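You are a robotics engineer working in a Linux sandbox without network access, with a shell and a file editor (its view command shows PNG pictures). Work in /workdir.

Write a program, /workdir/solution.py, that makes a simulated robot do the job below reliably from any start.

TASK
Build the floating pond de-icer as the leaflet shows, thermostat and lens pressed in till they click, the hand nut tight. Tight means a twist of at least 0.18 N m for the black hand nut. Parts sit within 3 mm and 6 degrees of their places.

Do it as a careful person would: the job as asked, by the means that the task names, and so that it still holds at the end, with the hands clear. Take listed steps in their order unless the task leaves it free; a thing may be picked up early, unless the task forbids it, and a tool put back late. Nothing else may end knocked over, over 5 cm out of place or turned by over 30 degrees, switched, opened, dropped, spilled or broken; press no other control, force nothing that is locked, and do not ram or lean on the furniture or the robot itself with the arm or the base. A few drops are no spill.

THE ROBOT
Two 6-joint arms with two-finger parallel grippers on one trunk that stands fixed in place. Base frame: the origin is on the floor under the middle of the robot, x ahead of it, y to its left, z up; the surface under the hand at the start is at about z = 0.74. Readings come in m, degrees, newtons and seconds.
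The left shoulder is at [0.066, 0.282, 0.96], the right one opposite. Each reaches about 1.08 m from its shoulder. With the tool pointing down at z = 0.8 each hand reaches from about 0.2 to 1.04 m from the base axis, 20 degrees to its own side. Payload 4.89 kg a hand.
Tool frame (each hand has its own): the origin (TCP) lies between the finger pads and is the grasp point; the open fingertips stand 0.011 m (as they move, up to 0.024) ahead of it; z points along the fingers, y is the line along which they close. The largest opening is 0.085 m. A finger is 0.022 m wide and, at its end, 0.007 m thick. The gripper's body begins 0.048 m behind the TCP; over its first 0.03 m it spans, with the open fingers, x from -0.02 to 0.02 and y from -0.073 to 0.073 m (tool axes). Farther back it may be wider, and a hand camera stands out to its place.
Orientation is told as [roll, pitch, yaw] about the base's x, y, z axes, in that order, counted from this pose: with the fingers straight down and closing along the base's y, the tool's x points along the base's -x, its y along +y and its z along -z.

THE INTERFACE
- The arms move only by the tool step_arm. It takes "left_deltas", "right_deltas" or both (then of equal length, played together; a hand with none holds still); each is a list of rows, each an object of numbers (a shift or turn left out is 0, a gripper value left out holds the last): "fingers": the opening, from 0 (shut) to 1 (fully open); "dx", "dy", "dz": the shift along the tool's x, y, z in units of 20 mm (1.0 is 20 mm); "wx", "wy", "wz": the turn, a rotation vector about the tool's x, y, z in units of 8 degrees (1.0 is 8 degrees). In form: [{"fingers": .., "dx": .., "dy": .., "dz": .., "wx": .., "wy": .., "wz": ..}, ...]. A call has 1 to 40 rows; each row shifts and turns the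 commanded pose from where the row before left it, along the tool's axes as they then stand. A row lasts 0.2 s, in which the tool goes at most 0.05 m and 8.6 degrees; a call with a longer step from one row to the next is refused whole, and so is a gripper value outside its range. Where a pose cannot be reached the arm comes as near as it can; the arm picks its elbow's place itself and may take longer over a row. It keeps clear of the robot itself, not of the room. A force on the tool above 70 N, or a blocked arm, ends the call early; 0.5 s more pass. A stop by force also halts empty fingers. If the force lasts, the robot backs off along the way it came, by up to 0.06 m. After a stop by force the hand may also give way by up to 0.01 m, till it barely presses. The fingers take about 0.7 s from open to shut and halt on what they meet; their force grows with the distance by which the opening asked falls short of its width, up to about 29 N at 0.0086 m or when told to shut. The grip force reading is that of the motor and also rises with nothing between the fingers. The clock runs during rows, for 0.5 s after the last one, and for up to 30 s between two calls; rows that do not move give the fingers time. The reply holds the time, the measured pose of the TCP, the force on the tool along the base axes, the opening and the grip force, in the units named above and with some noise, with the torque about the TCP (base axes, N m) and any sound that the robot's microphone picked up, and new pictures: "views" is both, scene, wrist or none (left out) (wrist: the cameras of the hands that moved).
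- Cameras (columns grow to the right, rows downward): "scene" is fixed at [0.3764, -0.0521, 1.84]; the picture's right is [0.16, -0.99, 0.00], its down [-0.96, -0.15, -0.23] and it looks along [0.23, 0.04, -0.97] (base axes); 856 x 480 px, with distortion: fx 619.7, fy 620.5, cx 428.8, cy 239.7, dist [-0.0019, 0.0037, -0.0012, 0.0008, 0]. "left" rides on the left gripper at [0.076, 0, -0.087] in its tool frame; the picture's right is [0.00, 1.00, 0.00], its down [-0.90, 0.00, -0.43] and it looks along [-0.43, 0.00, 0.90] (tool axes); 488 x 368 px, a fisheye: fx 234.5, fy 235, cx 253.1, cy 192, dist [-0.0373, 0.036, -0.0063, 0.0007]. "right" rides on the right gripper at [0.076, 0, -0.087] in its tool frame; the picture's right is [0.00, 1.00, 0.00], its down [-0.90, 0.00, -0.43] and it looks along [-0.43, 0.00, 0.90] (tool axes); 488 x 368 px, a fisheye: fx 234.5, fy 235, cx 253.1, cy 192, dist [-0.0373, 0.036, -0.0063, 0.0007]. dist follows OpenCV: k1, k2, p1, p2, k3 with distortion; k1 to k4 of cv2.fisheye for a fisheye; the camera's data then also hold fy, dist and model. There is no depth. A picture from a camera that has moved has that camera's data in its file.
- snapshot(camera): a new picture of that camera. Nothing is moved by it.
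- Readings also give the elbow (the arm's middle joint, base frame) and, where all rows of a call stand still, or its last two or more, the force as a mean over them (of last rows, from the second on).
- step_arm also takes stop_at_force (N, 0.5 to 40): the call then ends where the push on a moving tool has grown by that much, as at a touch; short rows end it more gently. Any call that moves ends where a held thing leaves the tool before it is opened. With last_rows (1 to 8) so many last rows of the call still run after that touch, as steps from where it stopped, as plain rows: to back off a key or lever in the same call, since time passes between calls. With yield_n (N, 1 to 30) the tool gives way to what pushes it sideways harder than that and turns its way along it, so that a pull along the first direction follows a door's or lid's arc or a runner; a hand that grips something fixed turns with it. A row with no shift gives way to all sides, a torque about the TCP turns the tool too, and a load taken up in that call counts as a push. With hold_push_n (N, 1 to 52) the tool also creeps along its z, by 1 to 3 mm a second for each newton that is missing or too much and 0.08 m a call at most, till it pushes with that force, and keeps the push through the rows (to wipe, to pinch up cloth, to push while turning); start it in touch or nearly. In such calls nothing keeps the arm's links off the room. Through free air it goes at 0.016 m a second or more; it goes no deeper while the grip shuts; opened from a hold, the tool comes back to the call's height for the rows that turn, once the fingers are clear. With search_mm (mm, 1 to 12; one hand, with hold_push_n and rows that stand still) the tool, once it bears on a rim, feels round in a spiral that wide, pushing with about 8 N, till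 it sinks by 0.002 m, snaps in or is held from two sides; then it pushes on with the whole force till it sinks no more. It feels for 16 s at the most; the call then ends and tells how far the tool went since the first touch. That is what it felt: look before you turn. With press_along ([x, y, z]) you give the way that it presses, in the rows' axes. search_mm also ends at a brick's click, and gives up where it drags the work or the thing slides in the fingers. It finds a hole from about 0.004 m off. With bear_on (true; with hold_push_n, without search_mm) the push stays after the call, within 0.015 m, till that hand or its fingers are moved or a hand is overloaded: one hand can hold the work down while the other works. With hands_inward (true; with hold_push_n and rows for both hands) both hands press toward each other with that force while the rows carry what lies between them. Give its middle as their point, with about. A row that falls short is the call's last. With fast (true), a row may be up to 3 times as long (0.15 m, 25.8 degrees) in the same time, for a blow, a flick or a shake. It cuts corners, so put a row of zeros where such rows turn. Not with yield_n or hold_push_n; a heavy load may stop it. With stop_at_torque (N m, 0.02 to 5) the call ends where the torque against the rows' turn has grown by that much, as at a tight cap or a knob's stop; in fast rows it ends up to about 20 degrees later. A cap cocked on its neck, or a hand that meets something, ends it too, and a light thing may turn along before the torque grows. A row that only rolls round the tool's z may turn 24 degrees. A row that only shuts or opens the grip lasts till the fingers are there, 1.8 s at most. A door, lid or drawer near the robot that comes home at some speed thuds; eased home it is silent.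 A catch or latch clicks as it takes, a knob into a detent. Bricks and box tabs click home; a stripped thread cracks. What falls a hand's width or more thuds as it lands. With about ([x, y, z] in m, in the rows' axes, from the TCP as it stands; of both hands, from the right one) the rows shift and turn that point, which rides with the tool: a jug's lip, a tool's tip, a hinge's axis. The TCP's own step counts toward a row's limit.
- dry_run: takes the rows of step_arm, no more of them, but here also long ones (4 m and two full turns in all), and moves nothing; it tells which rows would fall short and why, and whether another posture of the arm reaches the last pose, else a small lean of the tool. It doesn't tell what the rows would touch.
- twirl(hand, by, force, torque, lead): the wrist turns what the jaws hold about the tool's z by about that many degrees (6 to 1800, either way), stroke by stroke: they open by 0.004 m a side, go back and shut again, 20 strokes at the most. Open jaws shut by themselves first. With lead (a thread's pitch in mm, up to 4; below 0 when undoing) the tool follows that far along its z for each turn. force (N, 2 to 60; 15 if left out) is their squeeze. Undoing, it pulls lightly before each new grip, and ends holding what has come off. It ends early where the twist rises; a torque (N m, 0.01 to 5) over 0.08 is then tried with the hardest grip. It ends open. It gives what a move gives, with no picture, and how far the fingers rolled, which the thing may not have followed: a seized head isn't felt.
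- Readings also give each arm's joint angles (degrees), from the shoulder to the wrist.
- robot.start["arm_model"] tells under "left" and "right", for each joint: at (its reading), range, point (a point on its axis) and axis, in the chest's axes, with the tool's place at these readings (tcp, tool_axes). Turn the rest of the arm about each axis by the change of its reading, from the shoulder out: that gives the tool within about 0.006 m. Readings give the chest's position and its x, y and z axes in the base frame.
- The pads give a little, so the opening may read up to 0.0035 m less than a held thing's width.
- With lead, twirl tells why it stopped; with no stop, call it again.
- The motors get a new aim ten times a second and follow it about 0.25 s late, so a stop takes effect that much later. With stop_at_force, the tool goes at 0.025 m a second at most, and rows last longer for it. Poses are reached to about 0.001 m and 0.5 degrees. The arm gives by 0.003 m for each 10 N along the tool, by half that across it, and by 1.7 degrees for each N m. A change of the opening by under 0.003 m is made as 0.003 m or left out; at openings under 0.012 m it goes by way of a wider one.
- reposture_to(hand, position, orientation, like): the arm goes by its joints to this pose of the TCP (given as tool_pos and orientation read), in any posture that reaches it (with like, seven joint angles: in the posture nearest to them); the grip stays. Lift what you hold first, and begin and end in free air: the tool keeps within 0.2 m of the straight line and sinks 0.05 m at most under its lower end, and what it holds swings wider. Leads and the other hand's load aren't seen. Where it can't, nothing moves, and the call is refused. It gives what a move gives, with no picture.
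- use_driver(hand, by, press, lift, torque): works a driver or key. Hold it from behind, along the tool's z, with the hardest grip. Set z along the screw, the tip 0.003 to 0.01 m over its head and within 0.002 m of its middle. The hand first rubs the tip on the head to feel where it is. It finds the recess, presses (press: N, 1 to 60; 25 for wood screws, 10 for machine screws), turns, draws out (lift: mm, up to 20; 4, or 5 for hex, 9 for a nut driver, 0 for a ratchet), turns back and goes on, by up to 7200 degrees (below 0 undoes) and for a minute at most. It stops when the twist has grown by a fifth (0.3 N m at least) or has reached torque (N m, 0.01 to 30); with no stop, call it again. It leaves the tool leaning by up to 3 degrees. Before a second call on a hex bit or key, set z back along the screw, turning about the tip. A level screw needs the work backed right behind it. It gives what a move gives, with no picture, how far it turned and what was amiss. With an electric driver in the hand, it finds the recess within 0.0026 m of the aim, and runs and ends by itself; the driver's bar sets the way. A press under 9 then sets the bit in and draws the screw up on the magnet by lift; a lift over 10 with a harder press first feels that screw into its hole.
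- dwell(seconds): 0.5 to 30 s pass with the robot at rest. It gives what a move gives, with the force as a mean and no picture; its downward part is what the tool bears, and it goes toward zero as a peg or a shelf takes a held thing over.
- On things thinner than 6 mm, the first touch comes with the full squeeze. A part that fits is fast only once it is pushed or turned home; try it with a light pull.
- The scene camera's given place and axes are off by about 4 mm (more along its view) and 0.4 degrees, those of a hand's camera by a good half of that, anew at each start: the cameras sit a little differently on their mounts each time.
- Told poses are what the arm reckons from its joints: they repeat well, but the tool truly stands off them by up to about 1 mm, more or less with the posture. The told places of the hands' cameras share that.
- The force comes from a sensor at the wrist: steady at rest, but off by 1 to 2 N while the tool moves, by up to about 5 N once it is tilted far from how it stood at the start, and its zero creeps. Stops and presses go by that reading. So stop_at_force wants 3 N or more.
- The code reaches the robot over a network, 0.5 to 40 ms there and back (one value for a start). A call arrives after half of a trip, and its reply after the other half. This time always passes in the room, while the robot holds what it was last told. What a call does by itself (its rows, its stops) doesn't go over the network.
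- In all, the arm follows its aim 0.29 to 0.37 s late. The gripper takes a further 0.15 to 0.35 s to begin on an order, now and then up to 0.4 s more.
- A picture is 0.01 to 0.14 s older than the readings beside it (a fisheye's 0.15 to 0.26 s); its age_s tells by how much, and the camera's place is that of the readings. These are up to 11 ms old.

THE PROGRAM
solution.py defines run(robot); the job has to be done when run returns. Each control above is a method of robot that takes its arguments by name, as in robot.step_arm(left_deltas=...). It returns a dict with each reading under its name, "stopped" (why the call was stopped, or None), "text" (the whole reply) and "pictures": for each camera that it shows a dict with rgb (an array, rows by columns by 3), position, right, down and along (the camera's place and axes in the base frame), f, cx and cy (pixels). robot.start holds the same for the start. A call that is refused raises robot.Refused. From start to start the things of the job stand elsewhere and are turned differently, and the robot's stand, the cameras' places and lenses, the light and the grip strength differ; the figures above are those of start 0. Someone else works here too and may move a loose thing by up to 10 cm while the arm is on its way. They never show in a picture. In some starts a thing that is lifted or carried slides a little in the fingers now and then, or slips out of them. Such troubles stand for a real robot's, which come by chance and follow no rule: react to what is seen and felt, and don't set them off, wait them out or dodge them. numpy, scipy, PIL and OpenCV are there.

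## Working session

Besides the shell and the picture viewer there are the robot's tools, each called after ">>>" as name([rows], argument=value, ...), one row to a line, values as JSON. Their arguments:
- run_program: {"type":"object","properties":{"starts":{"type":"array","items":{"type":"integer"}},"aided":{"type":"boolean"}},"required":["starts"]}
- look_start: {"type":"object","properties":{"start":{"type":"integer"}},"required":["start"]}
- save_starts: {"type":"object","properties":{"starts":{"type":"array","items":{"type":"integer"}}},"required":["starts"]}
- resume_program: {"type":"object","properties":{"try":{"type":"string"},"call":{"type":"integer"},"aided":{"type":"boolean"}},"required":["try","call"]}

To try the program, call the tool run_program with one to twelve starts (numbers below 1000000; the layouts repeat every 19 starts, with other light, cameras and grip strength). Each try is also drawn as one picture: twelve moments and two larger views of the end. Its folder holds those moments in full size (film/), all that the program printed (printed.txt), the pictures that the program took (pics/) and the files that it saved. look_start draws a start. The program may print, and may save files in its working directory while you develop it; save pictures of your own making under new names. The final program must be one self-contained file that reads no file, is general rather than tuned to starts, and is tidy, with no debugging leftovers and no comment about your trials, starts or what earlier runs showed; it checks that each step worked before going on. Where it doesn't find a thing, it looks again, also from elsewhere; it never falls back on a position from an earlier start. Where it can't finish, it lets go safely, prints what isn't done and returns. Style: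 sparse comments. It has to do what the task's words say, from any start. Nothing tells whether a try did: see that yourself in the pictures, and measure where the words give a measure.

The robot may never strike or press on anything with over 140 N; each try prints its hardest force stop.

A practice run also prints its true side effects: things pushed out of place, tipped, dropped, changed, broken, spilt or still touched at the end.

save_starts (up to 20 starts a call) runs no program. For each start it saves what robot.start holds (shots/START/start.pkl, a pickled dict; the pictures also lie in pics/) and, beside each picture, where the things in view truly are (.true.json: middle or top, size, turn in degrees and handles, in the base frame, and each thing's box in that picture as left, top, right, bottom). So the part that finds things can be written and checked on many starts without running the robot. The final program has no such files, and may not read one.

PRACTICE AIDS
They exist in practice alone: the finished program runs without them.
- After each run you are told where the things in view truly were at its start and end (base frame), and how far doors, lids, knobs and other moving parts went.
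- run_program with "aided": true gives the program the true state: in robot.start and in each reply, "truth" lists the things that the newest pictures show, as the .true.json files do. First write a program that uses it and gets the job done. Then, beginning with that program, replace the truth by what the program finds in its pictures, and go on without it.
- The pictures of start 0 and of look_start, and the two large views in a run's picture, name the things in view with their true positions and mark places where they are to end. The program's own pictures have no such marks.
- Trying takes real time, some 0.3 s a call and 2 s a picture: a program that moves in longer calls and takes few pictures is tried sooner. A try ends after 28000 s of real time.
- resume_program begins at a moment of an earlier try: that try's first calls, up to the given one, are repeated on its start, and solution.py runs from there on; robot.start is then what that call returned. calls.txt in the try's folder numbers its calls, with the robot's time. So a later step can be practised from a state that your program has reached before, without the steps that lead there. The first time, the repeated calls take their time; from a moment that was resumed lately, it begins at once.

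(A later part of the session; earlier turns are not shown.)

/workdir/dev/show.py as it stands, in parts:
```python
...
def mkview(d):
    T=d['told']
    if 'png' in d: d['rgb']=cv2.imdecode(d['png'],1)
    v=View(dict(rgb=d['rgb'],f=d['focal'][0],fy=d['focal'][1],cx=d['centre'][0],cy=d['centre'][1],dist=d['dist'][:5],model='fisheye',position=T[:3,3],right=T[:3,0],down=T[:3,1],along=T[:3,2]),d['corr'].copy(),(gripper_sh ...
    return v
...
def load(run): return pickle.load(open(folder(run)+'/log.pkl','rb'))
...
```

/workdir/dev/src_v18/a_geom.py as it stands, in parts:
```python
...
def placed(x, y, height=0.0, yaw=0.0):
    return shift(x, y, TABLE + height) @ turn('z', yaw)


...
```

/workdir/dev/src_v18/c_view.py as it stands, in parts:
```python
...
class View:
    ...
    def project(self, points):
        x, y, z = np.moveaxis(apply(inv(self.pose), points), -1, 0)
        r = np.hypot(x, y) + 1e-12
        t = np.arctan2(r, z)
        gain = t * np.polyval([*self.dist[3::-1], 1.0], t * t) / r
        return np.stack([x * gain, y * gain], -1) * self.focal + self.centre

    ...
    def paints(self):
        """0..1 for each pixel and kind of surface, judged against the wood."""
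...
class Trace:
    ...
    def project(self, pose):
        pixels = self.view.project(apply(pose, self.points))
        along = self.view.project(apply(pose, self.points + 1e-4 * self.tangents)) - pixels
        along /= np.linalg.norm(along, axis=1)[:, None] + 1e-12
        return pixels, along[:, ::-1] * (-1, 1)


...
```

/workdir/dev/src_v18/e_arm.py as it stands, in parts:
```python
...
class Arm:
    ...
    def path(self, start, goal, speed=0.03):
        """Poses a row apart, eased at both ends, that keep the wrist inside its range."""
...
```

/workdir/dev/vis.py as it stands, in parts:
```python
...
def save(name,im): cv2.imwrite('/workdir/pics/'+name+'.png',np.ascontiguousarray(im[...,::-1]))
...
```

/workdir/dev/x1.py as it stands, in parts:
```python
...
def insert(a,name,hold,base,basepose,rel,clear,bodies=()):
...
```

```bash
cd /workdir && cat src/f_bench.py src/g_handler.py
```

```text
# ---------------------------------------------------------------- the table and what is on it

ORDER = ('guard', 'element', 'thermostat', 'float', 'cover', 'nut', 'lens')
KEYED = ('guard', 'element', 'cover')

# where each part belongs, in the guard's frame
SEATS = {name: shift(x * MM, 0, z * MM) for name, (x, z) in {
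    'guard': (0, 0), 'element': (0, 10), 'thermostat': (-31, 28.9), 'float': (0, 31),
    'cover': (0, 68.7), 'nut': (0, 95.5), 'lens': (-35, 84.7)}.items()}


class Bench:
    """Where the loose parts, the work and the obstacles are."""

    def __init__(self):
        self.places, self.built = {}, []
        self.work = self.leaflet = None
        self.low, self.high = np.zeros(2), np.zeros(2)

    def seat(self, name):
        return self.work @ SEATS[name]

    def things(self, without=None):
        mounted = [] if without == 'work' else [(name, self.seat(name)) for name in self.built]
        return [(name, pose) for name, pose in [*self.places.items(), *mounted] if name != without]

    def bodies(self, without=None):
        return [(SHAPES[name], pose) for name, pose in self.things(without)]

    def measure(self, chart):
        self.leaflet = chart.find('leaflet', yaws=range(-12, 13, 2))
        if self.leaflet is not None:
            self.low = np.array(chart.table_corner(self.leaflet))
            self.high = np.array([self.leaflet[0, 3] + 0.19, self.low[1] + TABLE_WIDTH])

    def spot(self, chart, name, allowed=True):
        """Looks for a loose part where it could be. Returns its pose, or None."""
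        cells = chart.points[..., :2]
        x, y, _ = np.moveaxis(apply(inv(self.leaflet), chart.points), -1, 0)
        allowed = allowed & ((cells > self.low + 0.015) & (cells < self.high)).all(2) & ((x < 0) | (np.abs(y) > 0.21))
        for other, pose in self.things(name):
            allowed &= chart.distance(pose) > radius_of(other) + 0.4 * radius_of(name)
        return chart.find(name, allowed)

    def clear(self, points, margin, without=None):
        """Whether these points keep off the table, the fence on its left, its posts and what stands on it."""
        if points[:, 2].min() < TABLE - MM or points[:, 1].max() > self.high[1] - margin:
            return False
        solids = [(BULKS[name], shift(*pose[:3, 3])) for name, pose in self.things(without)]
        solids += [(POST, placed(self.high[0], y)) for y in (self.low[1], self.high[1])]
        solids.append((LEAFLET, self.leaflet @ turn('y', LEAFLET_LEAN)))
        return not any(shape.contains(apply(inv(pose), points), margin).any() for shape, pose in solids)

    def room(self, points, without):
        """How far points (x, y) are from the table's edges, the leaflet and the other things."""
        room = np.minimum(points - self.low - 0.03, self.high - (0.24, 0.05) - points).min(-1)
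        for name, pose in self.things(without):
            room = np.minimum(room, np.linalg.norm(points - pose[:2, 3], axis=-1) - radius_of(name))
        return room

    def free_spots(self, name, wish, radius):
        """Points on the table, best first, with this much room round them."""
        points = grid(wish, 0.24, 0.02, 0)[..., :2].reshape(-1, 2)
        room = self.room(points, name)
        cost = np.linalg.norm(points - wish, axis=1) + 3 * np.maximum(radius + 0.045 - room, 0)
        return [points[k] for k in cost.argsort() if room[k] > radius]

    def detour(self, name, start, goal):
        """The point by way of which a carried part passes over the least, or None if straight on is as good."""
        vias = grid((start + goal) / 2, 0.24, 0.02, 0)[..., :2].reshape(-1, 2)
        cost = 0
        for end in (start, goal):
            points = end + np.linspace(0, 1, 16)[:, None, None] * (vias - end)
            crowding = np.maximum(max(radius_of(name) + 0.025, 0.06) - self.room(points, name), 0).mean(0)
            cost += np.linalg.norm(vias - end, axis=1) * (1 + 200 * crowding)
        return vias[cost.argmin()] if cost.min() < cost[len(cost) // 2] - 0.03 else None


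# ---------------------------------------------------------------- grasps

class Grasp(NamedTuple):
    hold: np.ndarray  # the part's pose in the tool's frame
    width: float
    opening: float

    def tool(self, pose):
        return pose @ inv(self.hold)


# x on the part, y beside the tool, fingertip height, width, opening (mm)
GRIPS = {
    'guard': (0, 0, 64, 10, 45), 'element': (32.5, 0, 43, 18, 45), 'float': (0, 65.5, 12, 45, 72),
    'cover': (0, 0, 6, 34, 54), 'nut': (0, 0, 6, 33, 54),
    'thermostat': (0, 0, 13, 16, 40), 'lens': (0, 0, 11, 16, 40),
}


def grasp_of(pose, grip, yaw, lean):
    x, y, tip, width, opening = np.multiply(grip, MM)
    pad, slant = 6 * MM, math.radians(lean)
    point = apply(turn('z', yaw), (0, y, tip + pad * math.cos(slant) + 11 * MM * abs(math.sin(slant)))) + (x, 0, 0)
    tool = footing(pose) @ tool_at(point, yaw, lean) @ shift(z=pad - tip_reach(width))
    return Grasp(inv(tool) @ pose, width, opening)


def slanted_grasp(name, pose):
    """A grasp on a lying part that leaves room to stand it up."""
    return grasp_of(pose, (13.6 - SMALLS[name].length / MM / 2, 0, 1.5, *GRIPS[name][3:]), 0, 55)


def grasps(arm, name, pose, mounting):
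    """Grasps on a part, best first. Those for mounting come straight down."""
    grip = GRIPS[name]
    ways = [(grip, yaw, 0) for yaw in range(-180, 180, 45 if name == 'nut' else 15)]
    if lying(pose):
        across, along = (0, 0, 2, *grip[3:]), (0, 0, 2, SMALLS[name].length / MM, 40)
        ways = [(along if yaw % 180 else across, yaw + skew, 5 * (yaw % 180) + 25 * abs(skew))
                for yaw in range(-180, 180, 90 if name in PLUGS else 180) for skew in (0, 12, -12, 24, -24)]
    elif name == 'float':
        ways += [((0, -grip[1], *grip[2:]), yaw, 0) for _, yaw, _ in ways]
    elif name in KEYED and mounting:
        ways = [(grip, yaw + back, 3 * abs(yaw) + 4 * back) for yaw in (0, 15, -15, 30, -30) for back in (0, 180)]
    elif name == 'cover':
        ways = [way for way in ways if abs(wrap(way[1], 180)) <= 30]
    rated = []
    for (grip, yaw, cost), lean in itertools.product(ways, (0,) if mounting else (0, 12, -12, 22, -22, 32, -32)):
        grasp = grasp_of(pose, grip, yaw, lean)
        cost += 20 * abs(lean) + abs(arm.posture(grasp.tool(pose)).roll) + 10 * (grip[1] * arm.sign < 0)
        rated.append((cost, grasp))
    return [grasp for _, grasp in sorted(rated, key=lambda entry: entry[0])]


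# ---------------------------------------------------------------- handling parts

HOVER = 0.042
SAG = 0.025  # how far a part may slide down in the fingers
MATCH = 0.35
SURVEY = ((0.50, 0.25, 1.06, 0, 5), (0.76, 0.25, 1.08, 0, -10), (0.62, 0.30, 1.06, -70, 5), (0.58, 0.16, 1.0, 40, 0))


class Handler:
    """Finds, picks, carries and puts down the loose parts."""

    def __init__(self, robot):
        self.arms = [Arm(robot, 'left'), Arm(robot, 'right')]
        self.bench = Bench()

    def other(self, arm):
        return self.arms[arm is self.arms[0]]

    def arm_for(self, pose):
        return self.arms[int(pose[1, 3] < 0)]

    def park(self, arm):
        home = arm.within(tool_at((0.40, arm.sign * 0.36, 0.98), 0))
        if apart(arm.aim, home) > 0.01:
            arm.move(arm.within(at_least(arm.aim, 0.2)), home, speed=0.04)

    def travel(self, arm, goal, opening=None):
        """Goes to the goal by the lowest straight way that is clear."""
        self.park(self.other(arm))
        hand = hand_cloud(round(max(arm.opening, opening or 0) / MM))
        load = apply(arm.grasp.hold, BULKS[arm.load].cloud()) if arm.load else hand[:0]
        for height in np.arange(0.04 if arm.load else 0.13, 0.3, 0.01):
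            ends = [arm.within(at_least(pose, height)) for pose in (arm.aim, goal)]
            sweep = np.vstack([apply(raised(pose, -drop), cloud) for pose in [ends[0], *arm.path(*ends)]
                               for cloud, drop in ((hand, 0.008), (load, SAG))])
            if self.bench.clear(sweep, 0.012):
                break
        arm.move(*ends, goal, opening=opening)

    def carry(self, arm, goal):
        """Carries the held part to just above the goal, over bare table where it can."""
        tool = raised(arm.grasp.tool(goal), SAG + 0.01)
        via = self.bench.detour(arm.load, arm.held()[:2, 3], goal[:2, 3])
        if via is not None:
            way = arm.path(arm.aim, tool)
            midway = way[len(way) // 2]
            self.travel(arm, arm.within(shift(*via - (midway @ arm.grasp.hold)[:2, 3], 0.01) @ midway))
        self.travel(arm, tool)

    def usable(self, arm, tool, opening, name):
        """Whether the hand gets to this pose and back without meeting anything but that part."""
        for pose in (tool, tool @ shift(z=-HOVER)):
            joints = arm.posture(pose).joints
            if not (arm.reaches(pose) and joints[:, 2].min() > TABLE + 2 * JOINT and self.bench.clear(joints, JOINT)
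                    and self.bench.clear(apply(pose, hand_cloud(round(opening / MM))), 0.008, name)):
                return False
        return True

    def can_hold(self, arm, grasp, name, pose):
        return self.usable(arm, grasp.tool(pose), grasp.opening, name)

    def survey(self, names):
        """Looks over the table from more and more places until these parts are found."""
        bench, views = self.bench, []
        for count, (x, y, z, yaw, lean) in enumerate(SURVEY):
            for arm in self.arms:
                goal = arm.within(tool_at((x, arm.sign * y, z), arm.sign * yaw, lean))
                arm.move(arm.within(at_least(arm.aim, 0.22)), goal, speed=0.045, opening=0.085)
            views += [arm.look() for arm in self.arms]
            if count == 0:
                continue
            chart = Chart(views, (0.72, 0), 0.75)
            if bench.leaflet is None:
                bench.measure(chart)
            if bench.leaflet is not None:
                self.arms[0].wall = bench.high[1]
                for name in BULKS:
                    if name not in bench.built and (pose := bench.spot(chart, name)) is not None:
                        bench.places[name] = pose
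                if all(name in bench.places for name in names):
                    return
        if bench.leaflet is None or names[0] not in bench.places:
            raise Missing(f'the {names[0]} is nowhere to be seen')

    def glance(self, name):
        """Looks at a part from above, following it if it has moved. Returns the arm and its view."""
        bench = self.bench
        for _ in range(4):
            if name not in bench.places:
                self.survey([name])
            last = bench.places[name]
            arm = self.arm_for(last)
            self.travel(arm, arm.within(tool_at(placed(*last[:2, 3])[:3, 3] + (0.03, 0, 0.15), 0)), 0.085)
            view = arm.look()
            chart = Chart([view], last[:2, 3], 0.36)
            del bench.places[name]
            for other, old in [(name, last), *bench.places.items()]:
                if other == name or chart.shows(old):
                    pose = bench.spot(chart, other, chart.distance(old) < 0.13)
                    if pose is not None and (other == name or apart(pose, old) > 0.02):
                        bench.places[other] = pose
            if name in bench.places and apart(bench.places[name], last) < 0.03:
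                return arm, view
        raise Setback(f'the {name} does not stay in view')

    def locate(self, name):
        """Fits a loose part's whole pose. Returns the arm on its side."""
        bench = self.bench
        on_top = name in bench.places and bench.places[name][2, 2] < -0.8
        arm, view = self.glance(name)
        pose, fitted = bench.places[name], False
        if name not in PLUGS:
            pose, match = fit_turned(view, name, raised(pose, SMALLS[name].length / 2 if name == 'nut' else 0),
                                     bench.bodies(name))
            fitted = match > MATCH or not arm.calibrated
            if name == 'nut':
                fitted = match > 0.6 and shows_at(view, 'dark', raised(pose, 0.009), 0.007) > 0.6
        if name in SMALLS and not fitted:
            # from above, the two ends of a standing lens look alike
            pitches = {'thermostat': (90, 0, 180), 'lens': (90, 180 * on_top), 'nut': (90, 50, 0, 180)}[name]
            pose, quality = fit_small(view, name, bench.places[name], pitches)
            for yaw in (0, 45, -45, 90, -90, 135, -135):
                overhead = tool_at(footing(pose)[:3, 3] + (0, 0, 0.045), yaw) @ shift(-0.076)
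                if self.usable(arm, overhead, 0.085, name):
                    self.travel(arm, overhead)
                    view = arm.look()
                    pose, quality = fit_small(view, name, pose, pitches)
                    break
            if name == 'nut' and upright(pose):
                pose, _ = fit_turned(view, name, pose, bench.bodies(name))
            fitted = quality > 0.7
        if not fitted:
            raise Setback(f'the {name} does not lie as expected')
        bench.places[name] = pose
        return arm

    def calibrate(self, arm, guard):
        """Fits the camera's place on the hand to views of the guard. Returns the guard's pose."""
        views = []
        for x, y, z, yaw in ((0, 0, 0.13, 0), (0.04, 0.03, 0.16, -70), (0.04, -0.03, 0.16, 70), (0.07, 0, 0.2, 0)):
            goal = arm.within(tool_at(guard[:3, 3] + (x, y, z), yaw))
            if views:
                arm.move(goal)
            else:
                self.travel(arm, goal, 0.085)
            views.append(arm.look())
        guard, _ = fit_level(views[0], 'guard', guard, span=8, twist=5)
        guard, match = refine(views, SHAPES['guard'], guard, footing(guard), [9, 9, 0, 0, 0, 9], calibrate=True,
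                              reaches=(7, 6, 5, 4, 3, 2.5, 2, 1.5, 1.5, 1.5))
        arm.calibrated = match > 0.42
        if not arm.calibrated:
            arm.correction[:] = 0
            raise Setback('the views of the guard disagree')
        return guard

    def study(self, arm, name):
        """Checks and refines a part's place from close by. Returns by how much its reverse fits better."""
        view, pose, doubt = arm.look(), self.bench.places[name], 0.0
        if name in PLUGS or not upright(pose):
            outline = Outline(view, name, pose, with_metal=True)
            pose, rating = outline.settle(pose)
            doubt = outline.settle(pose @ UPSIDE_DOWN, 1)[1] - rating
            fitted = rating > 0.6 * outline.full
        else:
            pose, match = fit_level(view, name, pose, self.bench.bodies(name), 4, 5 * (name != 'float'))
            fitted = match > (0.25 if name == 'float' else MATCH)
        if not fitted:
            raise Setback(f'the {name} has moved')
        self.bench.places[name] = pose
        return doubt

    def pick(self, arm, name, grasp):
        places = self.bench.places
        self.travel(arm, grasp.tool(places[name]) @ shift(z=-HOVER), grasp.opening)
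        doubt = self.study(arm, name)
        arm.move(grasp.tool(places[name]) @ shift(z=-HOVER))
        if arm.feel(grasp.tool(places[name]), 5, 0.004):
            raise Setback(f'the hand met something on its way to the {name}')
        if doubt + self.study(arm, name) > 2 and not lying(places[name]):
            places[name] = places[name] @ UPSIDE_DOWN
            raise Setback(f'the {name} stands on its other end')
        arm.move(grasp.tool(places[name]))
        arm.grip(0)
        hold = inv(arm.pose) @ places[name]
        hold[1, 3] = grasp.hold[1, 3]  # the fingers centre what they close on
        arm.load, arm.grasp = name, grasp._replace(hold=hold)
        if not arm.holds():
            arm.grip(grasp.opening)
            raise Setback(f'the {name} is not in the grip')
        del places[name]
        arm.move(raised(arm.aim, 0.02), speed=0.01)

    def put(self, arm, goal):
        self.carry(arm, goal)
        arm.feel(raised(arm.grasp.tool(goal), -0.004), 3.5, 0.002)
        self.bench.places[arm.load], arm.load = goal, None
        arm.grip(arm.grasp.opening)
        arm.move(arm.aim @ shift(z=-HOVER), speed=0.01)

    def handy_spots(self, arm, name):
        if name == 'guard':
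            return self.bench.free_spots(name, (0.56, 0), 0.1)[:12]
        spots = self.bench.free_spots(name, (0.5, arm.sign * 0.25), radius_of(name) + 0.025)
        return [spot for spot in spots if spot[1] * arm.sign > 0.05][:24]

    def mounting_grasp(self, arm, name, pose):
        for grasp in grasps(arm, name, pose, True):
            if self.can_hold(arm, grasp, name, pose) and (
                    name not in KEYED or self.bench.work is None or arm.reaches(grasp.tool(self.bench.seat(name)))):
                return grasp
        return None

    def tippings(self, arm, name, pose):
        """Grasps and goals that stand a lying part up, or lay one down that stands on its top."""
        spots = [pose[:2, 3]] * int(pose[0, 3] < 0.8) + self.handy_spots(arm, name)
        for yaw in [heading(pose[:3, 2])] if lying(pose) else range(-135, 136, 45):
            flip = np.eye(4) if lying(pose) else inv(resting(name, *pose[:2, 3], yaw, 0)) @ pose
            grasp = slanted_grasp(name, resting(name, 0, 0, 0, 90))
            grasp = grasp._replace(hold=grasp.hold @ flip)
            if self.can_hold(arm, grasp, name, pose):
                for spot, change in itertools.product(spots, (0, 45, -45)):
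                    goal = resting(name, *spot, yaw + change, 0 if lying(pose) else 90) @ flip
                    if self.can_hold(arm, grasp, name, goal) and (lying(goal) or self.mounting_grasp(arm, name, goal)):
                        yield grasp, goal

    def shifts(self, arm, name, pose):
        """Grasps and goals that bring a part to a place from which it is easy to take further."""
        options = [grasp for grasp in grasps(arm, name, pose, False) if self.can_hold(arm, grasp, name, pose)]
        for spot in self.handy_spots(arm, name):
            if lying(pose):
                pitch = angle_between(pose[:3, 2], (0, 0, 1))
                goals = [resting(name, *spot, arm.sign * yaw, pitch) for yaw in (45, 90, 0, -45, -90)]
                goals = (goal for goal in goals if any(self.tippings(arm, name, goal)))
            else:
                goals = [placed(*spot) @ inv(footing(pose)) @ pose]
                goals = (goal for goal in goals if self.mounting_grasp(arm, name, goal))
            for goal in goals:
                yield from ((grasp, goal) for grasp in options if self.can_hold(arm, grasp, name, goal))

    def relocate(self, arm, name):
        """Moves a part to where it is easier to take. Returns whether there was a way."""
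        pose = self.bench.places[name]
        for arm in (arm, self.other(arm))[:1 + (self.other(arm).calibrated and abs(pose[1, 3]) < 0.25)]:
            tippings = self.tippings(arm, name, pose) if not upright(pose) else ()
            for grasp, goal in itertools.chain(tippings, self.shifts(arm, name, pose)):
                self.pick(arm, name, grasp)
                self.put(arm, goal)
                return True
        return False

    def on_table(self, arm, spots, pose):
        """The held part, turned as in this pose, at the first of these spots where it can be set down; or None."""
        rise = SMALLS[arm.load].rise(pose) if arm.load in SMALLS else 0
        goals = (shift(*np.r_[spot, TABLE + rise] - pose[:3, 3]) @ pose for spot in spots)
        return next((goal for goal in goals if self.can_hold(arm, arm.grasp, arm.load, goal)), None)

    def recover(self):
        """Lifts the hands clear and puts down what they still hold."""
        bench = self.bench
        for arm in self.arms:
            if arm.holds():
                if bench.built and apart(arm.held(), bench.work) < 0.1:
                    arm.move(raised(arm.aim, max(0.0, TABLE + 0.135 - arm.held()[2, 3])), speed=0.01)
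                spots = bench.free_spots(arm.load, arm.held()[:2, 3], radius_of(arm.load) + 0.025)
                goal = self.on_table(arm, self.handy_spots(arm, arm.load) + spots, arm.held())
                if goal is None:
                    raise Unfinished(f'there is no room for the {arm.load}')
                self.put(arm, goal)
            elif arm.load:
                bench.places[arm.load], arm.load = placed(*arm.held()[:2, 3]), None
            if arm.aim[2, 3] < TABLE + 0.155:
                arm.move(arm.within(at_least(arm.aim, 0.16)), speed=0.015)
```

```bash
cd /workdir && cat src/h_job.py
```

```text
# ---------------------------------------------------------------- the job

# the part that a part is aimed at, and the heights over its seat (mm) at which the aim is checked
STATIONS = {
    'element': ('guard', (97, 14)), 'thermostat': ('element', (16,)), 'float': ('element', ()),
    'cover': ('element', (38, 16)), 'nut': ('cover', (20,)), 'lens': ('cover', (12,)),
}
# how high over its seat (mm) a part stops when it has found its way in, and how much higher it may read
ENTRIES = {'element': (0, 4.5), 'thermostat': (0, 4.5), 'float': (0, 8), 'cover': (0, 4.5), 'nut': (7.5, 4), 'lens': (0, 4.5)}
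HOPS = [(0, 0)] * 2 + [(r * math.cos(a), r * math.sin(a)) for r, count in ((1.0, 4), (2.0, 8))
                       for a in np.arange(count) * 2 * np.pi / count]
WORK_TOP, LIFT = 0.105, 0.045
NUT_PITCH, NUT_TWIST = 1.25 * MM, 0.28


class Job(Handler):
    def __init__(self, robot):
        super().__init__(robot)
        self.refused, self.hand = robot.Refused, self.arms[1]
        self.undone, self.setbacks = list(ORDER), collections.Counter()

    def build(self):
        self.attempt(self.survey, ORDER)
        self.attempt(self.set_out)
        for name in ORDER:
            self.attempt(self.install, name)
            self.undone.remove(name)

    def attempt(self, step, *arguments):
        for count in range(16):
            try:
                if count:
                    self.recover()
                return step(*arguments)
            except (Setback, self.refused) as setback:
                print(f'Trying again: {setback}.')
                self.setbacks[type(setback)] += 1
                if self.setbacks[Blocked] > 2 or self.setbacks[Missing] > 2:
                    raise Unfinished(setback) from setback
                if isinstance(setback, Blocked):
                    self.arms[0].wall -= 0.02
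        raise Unfinished('a step keeps failing')

    def leave(self):
        """Puts down what is still held and takes the hands away."""
        for _ in range(3):
            try:
                self.recover()
                for arm in self.arms:
                    self.park(arm)
                return
            except (Setback, Unfinished, self.refused) as trouble:
                print(f'Clearing away: {trouble}.')

    def install(self, name):
        if name == 'guard':
            return self.settle_in()
        if name not in self.bench.built:
            self.mount(name)
        if name in PLUGS:
            self.click(name)
        elif name == 'float':
            self.centre_float()
        elif name == 'nut':
            self.fasten()

    def set_out(self):
        """Puts the guard where both hands work on it with ease."""
        arm = self.locate('guard')
        if not arm.calibrated:
            self.bench.places['guard'] = self.calibrate(arm, self.bench.places['guard'])
        if not self.relocate(arm, 'guard'):
            self.make_room('guard')
            raise Setback('the guard was hemmed in')

    def settle_in(self):
        bench = self.bench
        self.locate('guard')
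        for arm in self.arms:
            if not arm.calibrated:
                bench.places['guard'] = self.calibrate(arm, bench.places['guard'])
        bench.work = bench.places.pop('guard')
        bench.built.append('guard')

    # ------------------------------------------------------------ seeing the work and the held part

    def fit_work(self, arm, view, part, fit, **options):
        """Fits a mounted part in this view and updates the work's pose. Returns whether it fitted."""
        bench = self.bench
        bodies = bench.bodies(part) + ([(SHAPES[arm.load], arm.held())] if arm.load else [])
        pose, match = fit(view, part, bench.seat(part), bodies, **options)
        if match > MATCH:
            bench.work = pose @ inv(SEATS[part])
        return match > MATCH

    def facing(self, arm, point):
        """The tool at this point, pointing down and in line with the work."""
        tool = tool_at(point, heading(self.bench.work[:3, 0]))
        return tool if abs(arm.posture(tool).roll) < 150 else tool @ turn('z', 180)

    def find_work(self, arm, part):
        """Looks at the work past the empty hand, following it if it has moved. Returns the view."""
        bench = self.bench
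        for _ in range(3):
            self.travel(arm, arm.within(self.facing(arm, bench.work[:3, 3] + (0, 0, 0.16)) @ shift(-0.05)), 0.06)
            view = arm.look()
            if self.fit_work(arm, view, part, fit_turned, favour=0.04):
                return view
            rim = 'float' if 'float' in bench.built else 'guard'
            pose, _ = search([view], SHAPES[rim], poses_round(bench.seat(rim), bench.work, x=(111, 3), y=(111, 3)))
            bench.work = pose @ inv(SEATS[rim])
        raise Setback('the work is not where it was')

    def fit_hold(self, arm, view):
        """Refines how the part sits in the fingers; one that has slid far has to be gripped anew."""
        name, pose = arm.load, arm.held()
        frame = arm.pose @ shift(z=tip_reach(arm.opening) - 6 * MM)
        if name in PLUGS:
            outline = Outline(view, name, pose)
            loose, rating = outline.climb(pose, frame, [0, 0.5, 1.5, 0, 0, 0])
            sunk = pose[2, 3] - loose[2, 3]
            pose = loose if sunk > 1.8 * MM else raised(loose, sunk)
            firm = rating > 0.75 * outline.full and abs(frame[2, 3] - 6 * MM - loose[2, 3]) < 4.5 * MM
        else:
            shape, free = SHAPES[name], name != 'float'
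            pose, _ = search([view], shape, poses_round(pose, frame, x=(3, 1), y=(free, 1), rz=(17.5 * free, 2.5)))
            pose, _ = refine([view], shape, pose, frame, [2, free, 0, 0, 0, 3 * free])
            loose, match = refine([view], shape, pose, frame, [3, 1, 5, 2, 3, 3 * free], reaches=(5, 4, 3, 2, 1.5))
            firm = match > 0.42 and pose[2, 3] - loose[2, 3] < 4.5 * MM and angle_between(loose[:3, 2], pose[:3, 2]) < 5
        if not firm:
            raise Setback(f'the {name} has slid in the fingers')
        arm.grasp = arm.grasp._replace(hold=inv(arm.pose) @ pose)

    # ------------------------------------------------------------ getting at a part

    def fetch(self, name):
        """Takes a part in the grasp that mounts it. Returns the arm."""
        for _ in range(6):
            try:
                arm = self.locate(name)
            except Missing:
                self.move_work()
                arm = self.locate(name)
            pose = self.bench.places[name]
            if upright(pose) and (grasp := self.mounting_grasp(arm, name, pose)):
                self.pick(arm, name, grasp)
                return arm
            if not self.relocate(arm, name):
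                self.make_room(name)
        raise Setback(f'the {name} cannot be taken upright')

    def make_room(self, name):
        """Moves the nearest neighbour away from a part that no hand gets at."""
        bench = self.bench
        gaps = [(apart(pose, bench.places[name]) - radius_of(other), other) for other, pose in bench.things(name)]
        for gap, other in sorted(gaps):
            if gap < radius_of(name) + 0.1:
                if other in bench.built:
                    return self.move_work()
                if self.relocate(self.locate(other), other):
                    return
        raise Unfinished(f'the {name} is out of reach')

    def way_for_work(self):
        """A clear shift that takes the lifted work to another free spot."""
        bench = self.bench
        cloud = apply(raised(bench.work, LIFT), BULKS['guard'].cloud())
        for spot in bench.free_spots('work', (0.56, 0), 0.1):
            way = np.r_[spot - bench.work[:2, 3], 0]
            if (np.linalg.norm(way) > 0.12 and spot[0] < 0.72 and abs(spot[1]) < 0.21
                    and all(bench.clear(cloud + t * way, 0.004, 'work') for t in np.linspace(0.1, 1, 10))):
                return shift(*way)
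        raise Unfinished('there is no room to move the work')

    def move_work(self):
        """Lifts the work by its stud, or by its nut, away from what lies against or under it."""
        arm, bench = self.hand, self.bench
        self.find_work(arm, next(name for name in KEYED[::-1] if name in bench.built))
        height, opening = (0.117, 0.05) if 'nut' in bench.built else (0.112, 0.03)
        tool, way = self.facing(arm, bench.work[:3, 3] + (0, 0, height)), self.way_for_work()
        arm.move(at_least(tool, 0.16), opening=opening)
        if arm.feel(tool, 5, 0.004):
            raise Setback('the hand met something on its way to the stud')
        arm.grip(0)
        try:
            arm.move(raised(tool, LIFT), raised(way @ tool, LIFT), speed=0.015)
        finally:
            bench.work = shift(*(arm.pose - tool)[:2, 3]) @ bench.work
            arm.feel(raised(arm.aim, tool[2, 3] - arm.aim[2, 3] - 0.004), 4.5)
            arm.grip(opening)
        arm.move(at_least(arm.aim, 0.16), speed=0.015)
        if bench.built[-1] == 'float':
            self.centre_float()

    # ------------------------------------------------------------ putting a part on

    def aim_at_seat(self, arm, offset=(0, 0)):
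        """The tool pose that seats the held part."""
        seat = self.bench.seat(arm.load) @ shift(*np.multiply(offset, MM))
        if arm.load not in KEYED:
            seat = seat @ turn('z', split(self.facing(arm, seat[:3, 3]))[1] - split(arm.grasp.tool(seat))[1])
        return arm.grasp.tool(seat)

    def over_seat(self, arm):
        """The same, but so high that the part passes over the work even if it slides."""
        bottom = SEATS[arm.load][2, 3] + BULKS[arm.load].cloud()[:, 2].min()
        return raised(self.aim_at_seat(arm), WORK_TOP + (SAG if arm.load in ('element', 'float') else 0.012) - bottom)

    def gap(self, arm):
        """How high the held part stands over its seat."""
        if not arm.holds():
            raise Setback(f'the {arm.load} has left the fingers')
        return arm.held()[2, 3] - self.bench.seat(arm.load)[2, 3]

    def bring(self, arm):
        """Carries the held part low to the side of the work, and checks the grip before it goes over it."""
        work, radius = self.bench.work[:2, 3], radius_of(arm.load)
        way = arm.held()[:2, 3] - work
        wish = work + way / np.linalg.norm(way) * (radius_of('float') + radius + 0.05)
        pose = self.aim_at_seat(arm) @ arm.grasp.hold
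        if (goal := self.on_table(arm, self.bench.free_spots(arm.load, wish, radius + 0.02)[:30], pose)) is not None:
            self.carry(arm, goal)
            self.fit_hold(arm, arm.look())

    def line_up(self, arm, part):
        """Takes the held part over its seat, by way of a place from which the camera sees past it."""
        aside = shift(-0.075 * (radius_of(arm.load) > 0.03), 1.7 * arm.grasp.hold[1, 3] * (arm.load == 'float'))
        self.travel(arm, arm.within(self.over_seat(arm) @ aside))
        view = arm.look()
        self.fit_hold(arm, view)
        if not self.fit_work(arm, view, part, fit_level, twist=5):
            raise Setback('the work has moved')
        arm.move(self.over_seat(arm), speed=0.02)

    def lower(self, arm, end, slack, beyond):
        """Feels the held part down to a height over its seat (mm), aiming anew and aside where it catches."""
        entering = arm.load in PLUGS and end == 0
        for offset in HOPS:
            view = arm.look()
            self.fit_hold(arm, view)
            if arm.load not in ('float', 'cover'):
                self.fit_work(arm, view, STATIONS[arm.load][0], fit_level, span=2, twist=2.5 * (arm.load == 'element'))
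            goal = self.aim_at_seat(arm, offset)
            arm.move(raised(goal, self.gap(arm)), speed=0.01)
            arm.feel(raised(goal, (end - beyond) * MM), 4.5, 0.001 if entering else 0.002)
            for force in (10, 16) if entering else ():
                if self.gap(arm) > 3 * MM:
                    arm.feel(raised(arm.aim, -0.016), force, 0.001)
            if self.gap(arm) < (end + slack) * MM:
                return
            arm.move(raised(arm.aim, 0.004), speed=0.01)
        raise Setback(f'the {arm.load} does not go down')

    def mount(self, name):
        part, heights = STATIONS[name]
        self.find_work(self.hand, part)
        arm = self.hand = self.fetch(name)
        self.bring(arm)
        self.line_up(arm, part)
        arm.heard = ''
        for height in heights:
            self.lower(arm, height, 2.5, 0)
        self.lower(arm, *ENTRIES[name], 6)
        self.release(arm)

    def release(self, arm):
        self.bench.built.append(arm.load)
        arm.grip(arm.grasp.width + (0.008 if arm.load == 'float' else 0.014))
        arm.load = None
        arm.move(at_least(arm.aim, 0.16), speed=0.015)

    def astray(self, name):
        """Takes a part that is not at its seat for a loose one again."""
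        self.bench.built.remove(name)
        self.bench.places[name] = placed(*self.bench.seat(name)[:2, 3])
        return Setback(f'the {name} is not at its seat')

    # ------------------------------------------------------------ making it fast

    def centre_float(self):
        """Measures how the float lies on the guard and shifts it till it is centred."""
        arm, bench = self.hand, self.bench
        for _ in range(4):
            view = self.find_work(arm, 'element')
            seat = bench.seat('float')
            pose, match = fit_level(view, 'float', seat, bench.bodies('float'), 8)
            if match < MATCH:
                raise self.astray('float')
            if apart(pose, seat) < 1.8 * MM:
                return
            error = pose[:3, 3] - seat[:3, 3]
            tool = self.facing(arm, pose[:3, 3]) @ shift(0, -arm.grasp.hold[1, 3], -arm.grasp.hold[2, 3])
            arm.move(at_least(tool, 0.16), opening=0.056)
            if arm.feel(tool, 5, 0.004):
                raise Setback('the hand met something on its way to the float')
            arm.grip(0)
            tool = shift(*-error) @ arm.aim
            arm.move(raised(arm.aim, 0.004), raised(tool, 0.004), speed=0.005)
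            arm.feel(raised(tool, -0.01), 4.5)
            arm.grip(0.053)
            arm.move(at_least(arm.aim, 0.16), speed=0.015)
        raise Setback('the float does not stay centred')

    def touch(self, arm, point):
        """Brings the shut fingertips down on a point. Returns the tool's pose for that point."""
        goal = self.facing(arm, point + (0, 0, tip_reach(0)))
        arm.move(at_least(goal, 0.16), opening=0)
        arm.move(raised(goal, 0.014), speed=0.015)
        arm.feel(raised(goal, -0.008), 5, 0.001)
        return goal

    def click(self, name):
        """Presses a plug home with the shut fingertips."""
        arm, bench = self.hand, self.bench
        view = self.find_work(arm, STATIONS[name][0])
        top = raised(bench.seat(name), SMALLS[name].length / 2)
        if shows_at(view, SMALLS[name].paints[0], top, 0.004) < 0.6:
            raise self.astray(name)
        goal = self.touch(arm, top[:3, 3])
        for force in (18, 28, 40):
            arm.feel(raised(arm.aim, -0.022), force, 0.001)
            if 'snap' in arm.heard:
                break
        else:
            arm.play([arm.aim] * 20, hold_push_n=50)
            arm.move(raised(goal, 0.014), speed=0.01)
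            arm.feel(raised(goal, -0.008), 5, 0.001)
        gap = arm.pose[2, 3] - goal[2, 3]
        arm.move(at_least(goal, 0.16), speed=0.015)
        if abs(gap) > 2.5 * MM:
            raise Setback(f'the {name} is not home')

    def nut_rise(self, arm):
        """Feels how high the nut stands over the cover's hub."""
        self.find_work(arm, 'cover')
        goal = self.touch(arm, self.bench.work[:3, 3] + (0, 0, WORK_TOP))
        rise = arm.pose[2, 3] - goal[2, 3]
        arm.move(at_least(goal, 0.16), speed=0.015)
        if rise < -2.5 * MM:
            raise self.astray('nut')
        return rise

    def nut_tool(self, arm, rise, roll):
        """The tool pose on the nut, with the wrist at this roll."""
        tool = tool_at(self.bench.seat('nut')[:3, 3] + (0, 0, rise + 21 * MM), 0)
        return tool @ turn('z', arm.posture(tool).roll - roll)

    def reach_nut(self, arm, rise, roll):
        arm.move(at_least(self.nut_tool(arm, rise, roll), 0.16), opening=0.044)
        if arm.feel(self.nut_tool(arm, rise, roll), 5, 0.003):
            raise Setback('the hand met something on its way to the nut')

    def stroke(self, arm, rise, roll, degrees, rate, torque):
        """One turn of the nut with the wrist. Returns whether the twist ended it."""
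        arm.spin(self.nut_tool(arm, rise, roll))
        arm.grip(0)
        if abs(arm.opening - 0.033) > 0.004:
            arm.grip(0.05)
            raise Setback('the nut is not in the grip')
        pressed = raised(arm.aim, -2 * MM)
        arm.play([pressed])
        stopped = arm.play([pressed @ turn('z', a) for a in np.arange(rate, degrees + 0.1, rate)], stop_at_torque=torque)
        arm.grip(0.044)
        return bool(stopped) and 'torque' in stopped

    def run_down(self, arm, rise):
        self.reach_nut(arm, rise, 150)
        for left in np.arange(rise, -1.5 * MM, -NUT_PITCH * 300 / 360):
            if self.stroke(arm, max(left, 0.0), 150, 300, 15, 0.1):
                break
        arm.move(at_least(arm.aim, 0.16), speed=0.015)

    def resting_pose(self, helper):
        """Shut fingertips on the float, leaning away from the nut."""
        rest = tool_at(self.bench.work[:3, 3] + (0, helper.sign * 0.07, 0.069), -helper.sign * 90, -45)
        return rest @ shift(-0.011, 0, -tip_reach(0))

    def tighten(self, arm):
        """One hand holds the work down by the float while the other turns the nut. Returns whether it is tight."""
        if not self.other(arm).reaches(self.resting_pose(self.other(arm))):
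            arm = self.other(arm)
        self.find_work(arm, 'cover')
        helper = self.other(arm)
        rest = self.resting_pose(helper)
        helper.move(raised(rest, 0.1), raised(rest, 0.015), opening=0)
        if not helper.feel(raised(rest, -0.008), 4, 0.002):
            raise Setback('the float is not under the helping hand')
        helper.play([raised(helper.aim, -k * MM) for k in (2, 4, 6, 8)])
        self.reach_nut(arm, 0, 30)
        tight = any(self.stroke(arm, 0, 30, 60, 1.5, NUT_TWIST) for _ in range(8))
        arm.move(at_least(arm.aim, 0.16), speed=0.015)
        helper.move(raised(rest, 0.1), speed=0.01)
        return tight

    def fasten(self):
        arm = self.hand
        if (rise := self.nut_rise(arm)) > 1 * MM:
            self.run_down(arm, rise)
        if not self.tighten(arm) or self.nut_rise(arm) > 2 * MM:
            raise Setback('the nut is not tight on the cover')


def run(robot):
    job = Job(robot)
    try:
        job.build()
    except Unfinished as trouble:
        print(f'Not done: {", ".join(job.undone)} ({trouble}).')
    job.leave()
```

```bash
cd /workdir && cat dev/log.py dev/show.py dev/ov.py dev/stats.py dev/ed.py; ls runs | tail -30
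```

```text
# ======== practice-only logging layer ========
import pickle, time, traceback
LOG=[]; STATE={'clock':0,'truth':{},'n':0}
def fmt(p):
    return f"({p[0,3]*1000:.1f},{p[1,3]*1000:.1f},{(p[2,3]-TABLE)*1000:.1f}) yaw {heading(footing(p)[:3,0]):.1f} tilt {angle_between(p[:3,2],[0,0,1]):.1f}"
def fs(p):
    s=step_of(p); return str(np.round(np.r_[s[:3]*1000,np.degrees(s[3:])],1).tolist())
TRACE=[]
def say(*a): TRACE.append(' '.join([f"{STATE['clock']:7.1f}",*map(str,a)]))
def tr(name):
    t=STATE['truth'].get(name)
    if not t: return ''
    c=t['centre']; yaw=t['yaw'] if t['tilt']>45 and name in PLUGS else wrap(t['yaw']+90)
    return f" | true ({c[0]*1000:.0f},{c[1]*1000:.0f},{(c[2]-TABLE)*1000:.0f}) yaw {yaw:.0f} tilt {t['tilt']}"
import re
def short(t):
    t=re.sub(r'stopped in row (\d+) \(\w+ hand\): ',r'r\1 ',t)
    return re.sub('the (force on the tool changed by as much|torque grew by the amount).*','ok',t)[:300]
class Spy:
    def __init__(s,r): s._r=r
    def __getattr__(s,k):
        a=getattr(s._r,k)
        if k not in ('step_arm','snapshot'): return a
        def f(**kw):
            r=a(**kw); STATE['n']+=1; STATE['clock']=r.get('clock',STATE['clock']); STATE['reply']=r
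            if k=='snapshot':
                STATE['truth']={}
                for t in r.get('truth') or []:
                    for n in ORDER:
                        if t['name'].endswith(n): STATE['truth'][n]=t
            else:
                ex=[l for l in r['text'].split('\n') if not l.startswith(('left','right','chest','clock','stopped in row'))]
                side='left' if 'left_deltas' in kw else 'right'
                if r['stopped'] or ex: say(f"   >> #{STATE['n']}",side,{q:v for q,v in kw.items() if 'deltas' not in q},short(r['stopped'] or ''),ex,'z %.1f'%((r[side+'_tool_pos'][2]-TABLE)*1000),'F',r[side+'_force'],'Tz',r[side+'_wrist_torque'][2],'w',r[side+'_grip_width'])
            return r
        return f
def dump():
    pickle.dump(LOG,open('log.pkl','wb')); open('trace.txt','w').write('\n'.join(TRACE)+'\n')
_look=Arm.look
def look(self):
    v=_look(self); v.index=len(LOG)
    LOG.append((f"#{STATE['n']}",dict(png=cv2.imencode('.png',v.rgb)[1],told=v.told,corr=v.correction.copy(),focal=v.focal,centre=v.centre,dist=v.dist,riders=[self.pose],opening=self.opening,wood=v.wood,side=self.side,truth=STATE['truth'],load=self.load,hold=self.grasp.hold if self.load else None,things=JOB[0].bench.things()),[]))
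    STATE['view']=v
    return v
Arm.look=look
def note(v,name,pose): LOG[v.index][2].append((name,pose))
_fl=fit_level
def fit_level(view,name,pose,bodies=(),span=4,twist=0):
    p,m=_fl(view,name,pose,bodies,span,twist); note(view,name,p)
    say(f'  v{view.index} fit',name,fmt(p),f'm {m:.2f} moved {apart(p,pose)*1000:.1f}',tr(name)); return p,m
_fp=fit_small
def fit_small(view,name,pose,*a):
    p,q=_fp(view,name,pose,*a); note(view,name,p)
    o=Outline(view,name,p,True); l=o.rate(p)-o.settle(p@FLIP,1)[1]
    say(f'  v{view.index} plug',name,fmt(p),f'q {q:.2f} lead {l:.1f}',tr(name)); return p,q
def wrap_method(cls,name,after=None,before=True):
    old=getattr(cls,name)
    def new(self,*a,**k):
        if before: say(name,f"#{STATE['n']}",*[x.side if isinstance(x,Arm) else x if isinstance(x,(str,int,float)) else fmt(x) if isinstance(x,np.ndarray) else '' for x in a])
        r=old(self,*a,**k)
        if after: after(self,r,*a,**k)
        return r
    setattr(cls,name,new)
for n in ('mount','relocate','put','recover','click','run_down','tighten','set_out','settle_in','find_work','bring','line_up','release','centre_float','glance','move_work','make_room'):
    if hasattr(Job,n): wrap_method(Job,n)
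wrap_method(Job,'survey',lambda s,r,*a:say('  ',s.bench.low,s.bench.leaflet is not None and fmt(s.bench.leaflet),{n:np.round(p[:2,3],3).tolist() for n,p in s.bench.places.items()}))
wrap_method(Job,'calibrate',lambda s,r,arm,g:say('  corr',np.round(arm.correction*np.array([1000]*3+[57.3]*3),2),fmt(r)))
wrap_method(Job,'pick',lambda s,r,arm,n,g:say('  picked',fmt(arm.pose@FLIP),'w',arm.opening))
def _st(s,r,arm,n):
    p=s.bench.places[n]
    if n in PLUGS or not upright(p): note(STATE['view'],n,p); say(f"  v{STATE['view'].index} study",n,fmt(p),'doubt %.1f'%r,tr(n))
wrap_method(Job,'study',_st,False)
wrap_method(Job,'lower',lambda s,r,arm,*a,**k:say('  lowered gap %.1f'%(s.gap(arm)*1000)),False)
wrap_method(Job,'nut_rise',lambda s,r,arm,*a,**k:say('  nut rise %.1f'%(r*1000)),False)
_fh=Job.fit_hold
def fit_hold(self,arm,view,*a,**k):
    h=arm.held()
    try: r=_fh(self,arm,view,*a,**k)
    except Setback: note(view,arm.load,h); say(f'  v{view.index} hold',arm.load,'[failed]',fmt(h),tr(arm.load)); raise
    p=arm.held(); note(view,arm.load,p)
    F=arm.pose@shift(z=tip_reach(arm.opening)-6*MM)
    say(f'  v{view.index} hold',arm.load,fs(inv(F)@p@inv(h)@F),fmt(p),tr(arm.load)); return r
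Job.fit_hold=fit_hold
JOB=[]; NOTES=[]
import builtins
def print(*a):
    t=' '.join(map(str,a)); say('!!',t); builtins.print(f"{STATE['clock']:.0f}",t[-330:])
_init=Job.__init__
def init(self,robot): _init(self,robot); JOB.append(self)
Job.__init__=init
_run=run
def run(robot):
    try: _run(Spy(robot))
    except Exception: print(traceback.format_exc())
    finally:
        builtins.print('END %.0f s, cpu %.0f calls %d views %d'%(STATE['clock'],time.process_time(),STATE['n'],len(LOG))); dump()
import sys,pickle,glob
sys.path.insert(0,'/workdir/dev')
from vis import grid as grid_,save
for f in sorted(glob.glob('/workdir/src/[a-y]_*.py')): exec(open(f).read())
def mkview(d):
    T=d['told']
    if 'png' in d: d['rgb']=cv2.imdecode(d['png'],1)
    v=View(dict(rgb=d['rgb'],f=d['focal'][0],fy=d['focal'][1],cx=d['centre'][0],cy=d['centre'][1],dist=d['dist'][:5],model='fisheye',position=T[:3,3],right=T[:3,0],down=T[:3,1],along=T[:3,2]),d['corr'].copy(),(gripper_shape(d.get('opening',.016)),d['riders'][0]),d.get('wood'))
    return v
def overlay(v,items,tag='',size=400,minr=35,dots=True,first=False):
    pts=[]
    for i,(n,p) in enumerate(items):
        t=Trace(v,SHAPES[n],p,[(SHAPES[m],q) for j,(m,q) in enumerate(items) if j!=i])
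        if len(t.points): pts.append(t.project(p)[0])
    if not pts: pts=[np.array([[100,20.],[400,300]])]
    uv=pts[0] if first else np.vstack(pts); c=(uv.max(0)+uv.min(0))/2; k=size*.45/max(minr,(uv.max(0)-uv.min(0)).max()/2)
    im=cv2.warpAffine(v.rgb,np.array([[k,0,size/2-k*c[0]],[0,k,size/2-k*c[1]]]),(size,size),flags=cv2.INTER_CUBIC)
    im=(255*(im/255)**.75).astype(np.uint8)
    for j,q in enumerate(pts if dots else []):
        for p in (q-c)*k+size/2: cv2.circle(im,(int(round(p[0])),int(round(p[1]))),1,[(0,255,0),(0,128,255),(255,0,255)][j%3],-1)
    cv2.putText(im,tag,(3,14),0,.5,(255,255,0),1)
    return im
def folder(run):
    r,_,st=str(run).partition(':')
    return glob.glob(f'/workdir/runs/{int(r):03d}_start{st or "*"}')[0]
def load(run): return pickle.load(open(folder(run)+'/log.pkl','rb'))
if __name__=='__main__':
    L=load(sys.argv[1])
    if len(sys.argv)==2: print([(i,l[0],l[2][0][0] if l[2] else '') for i,l in enumerate(L)])
    else:
        idx=eval(sys.argv[2]); size=int(sys.argv[3]) if len(sys.argv)>3 else 320
        save("a",grid_([overlay(mkview(L[i][1]),L[i][2],f'{i} {L[i][0]}',size) for i in idx],1600//size))
import sys; sys.path.insert(0,'/workdir/dev')
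from show import *
def draw(l,size=400,tag='',name=None,dots=True):
    v=mkview(l[1]); items=[it for it in l[2] if name in (None,it[0])]
    last={n:p for n,p in items}
    if not last: return cv2.resize(v.rgb,(size,size))
    pts=[]
    for n,p in last.items():
        if n in PLUGS or n=='nut' and not upright(p):
            q=[]
            for s in SMALLS[n].sections:
                h=cv2.convexHull(v.project(apply(p,s)).astype(np.float32))[:,0]
                q+= [a+(b-a)*t for a,b in zip(h,np.roll(h,1,0)) for t in np.linspace(0,1,1+int(np.linalg.norm(b-a)/2),endpoint=False)]
            pts.append(np.array(q))
        else:
            t=Trace(v,SHAPES[n],p,[(SHAPES[m],q) for m,q in [*l[1].get('things',[]),*last.items()] if m!=n])
            if len(t.points): pts.append(t.project(p)[0])
    if not pts: return cv2.resize(v.rgb,(size,size))
    uv=np.vstack(pts); c=(uv.max(0)+uv.min(0))/2; k=size*.45/max(30,(uv.max(0)-uv.min(0)).max()/2)
    im=cv2.warpAffine(v.rgb,np.array([[k,0,size/2-k*c[0]],[0,k,size/2-k*c[1]]]),(size,size),flags=cv2.INTER_CUBIC)
    im=(255*(im/255)**.7).astype(np.uint8)
    for j,q in enumerate(pts if dots else []):
        for p in (q-c)*k+size/2: cv2.circle(im,(int(round(p[0])),int(round(p[1]))),1,[(0,255,0),(0,128,255),(255,0,255)][j%3],-1)
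    cv2.putText(im,tag,(3,14),0,.5,(255,255,0),1)
    return im
if __name__=='__main__':
    size=int(sys.argv[1]); ims=[]
    for a in sys.argv[2:]:
        run,idx,*name=a.split('/'); L=load(run)
        for i in eval(idx+','):
            if name==['raw']: 
                im=mkview(L[i][1]).rgb.copy(); cv2.putText(im,f'{run} v{i}',(3,14),0,.5,(255,255,0),1); im=cv2.resize(im,(size,size*368//488)); ims.append(np.vstack([im,np.zeros((size-len(im),size,3),np.uint8)]))
            else: ims.append(draw(L[i],size,f'{run} v{i}',*name))
    save('a',grid_(ims,min(len(ims),1600//size)))
import sys,glob,re,numpy as np,collections,os
M=collections.defaultdict(list)
for r in sys.argv[1:]:
  for d in sorted(glob.glob(f'/workdir/runs/{int(r):03d}_*')):
    f=d+'/trace.txt' if os.path.exists(d+'/trace.txt') else d+'/printed.txt'
    part=''; tag=d.split('/')[-1].replace('_start',':').lstrip('0'); ctx=''
    for l in open(f):
        w=l.split()
        if len(w)>3 and w[1]=='mount': part=w[3]
        if len(w)>2 and w[1] in('mount','click','screw','tighten','set_out','settle_in','pick','find_work','put'): ctx=w[1]
        m=re.search(r'v(\d+) (fit|plug|study|hold) (\w+) (?:\[.*\] )?\(([-\d.]+),([-\d.]+),([-\d.]+)\) yaw ([-\d.]+) tilt ([\d.]+)(.*)',l)
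        if m:
            v,k,n=m[1],m[2],m[3]; rest=m[9]; key=f'{k} {n}'+(' work' if k=='fit' and ctx=='find_work' else '')
            t=re.search(r'true \(([-\d]+),([-\d]+),([-\d]+)\) yaw ([-\d]+) tilt (\d+)',rest)
            for q in ('m','q','lead'):
                x=re.search(rf' {q} ([\d.]+)',rest)
                if x: M[key+' '+q+(' lying' if q=='lead' and float(m[8])==90 else '')].append((float(x[1]),f'{tag}/{v}'))
            if t: M[key+' err'].append((-np.hypot(float(m[4])-float(t[1]),float(m[5])-float(t[2])),f'{tag}/{v}'))
            if t and k=='plug' and abs(float(m[8])-float(t[5]))>20: print('STATE',tag,l.strip())
            if t and k=='plug' and t[5]=='90' and min(abs((float(m[7])-float(t[4])+o+180)%360-180) for o in (0,90,-90))>100: print('DIR',tag,l.strip())
        m=re.search(r'(lowered|pushed) gap ([-\d.]+)',l)
        if m and float(m[2])<8.9: M[f'gap {part}'].append((-float(m[2]),tag))
for k in sorted(M):
    a=sorted(M[k]); x=np.array([v for v,_ in a]); s=-1 if k.endswith('err') or k.startswith('gap') else 1
    print(f'{k:28s} n={len(a):3d} med {s*np.median(x):6.2f} best {s*x[-1]:6.2f} worst',' '.join(f'{s*v:.2f}@{t}' for v,t in a[:4]))
def sub(f,a,b,n=1):
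    f='/workdir/'+f; s=open(f).read(); assert s.count(a)>=1,(f,a); assert n!=1 or s.count(a)==1,(f,a,s.count(a)); open(f,'w').write(s.replace(a,b))
def between(f,a,b,new):
    f='/workdir/'+f; s=open(f).read(); i=s.index(a); j=s.index(b,i) if b else len(s); open(f,'w').write(s[:i]+new+s[j:])
014_start47
015_start48
015_start49
015_start50
015_start51
015_start52
015_start53
015_start54
015_start55
015_start56
015_start65
016_start52
016_start56
016_start57
017_start52
017_start53
017_start56
017_start58
018_start53
018_start59
018_start60
018_start61
018_start62
018_start63
018_start64
018_start66
018_start67
018_start68
018_start69
018_start70
```

```bash
cd /workdir && cat > /tmp/t4.py <<'E'
import sys; sys.path.insert(0,'/workdir/dev')
from show import *
def crop(v,P,size=260,r=30):
    c=v.project(P[:3,3]); k=size/2/r
    M=np.array([[k,0,size/2-k*c[0]],[0,k,size/2-k*c[1]]])
    f=lambda im:cv2.warpAffine(im,M,(size,size),flags=cv2.INTER_CUBIC)
    g=lambda p:np.repeat((np.clip(f(p.astype(np.float32)),0,1)*255).astype(np.uint8)[...,None],3,2)
    return [(255*(f(v.rgb)/255)**.7).astype(np.uint8)]+[g(v.paints[p]) for p in ('wood','grey','dark','amber','orange')]
ims=[]
L=load('18:53')
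for i in (70,71): ims+=crop(mkview(L[i][1]),placed(.768,-.268,.01))
for st in (60,64,68):
    L=load(f'18:{st}')
    for i,l in enumerate(L):
        if l[2] and l[2][0][0]=='nut' and not l[1]['load'] and l[1]['opening']>.08:
            ims+=crop(mkview(l[1]),l[2][0][1]); break
save('a',grid_(ims,6))
E
python3 /tmp/t4.py
```

```text
(no output)
```

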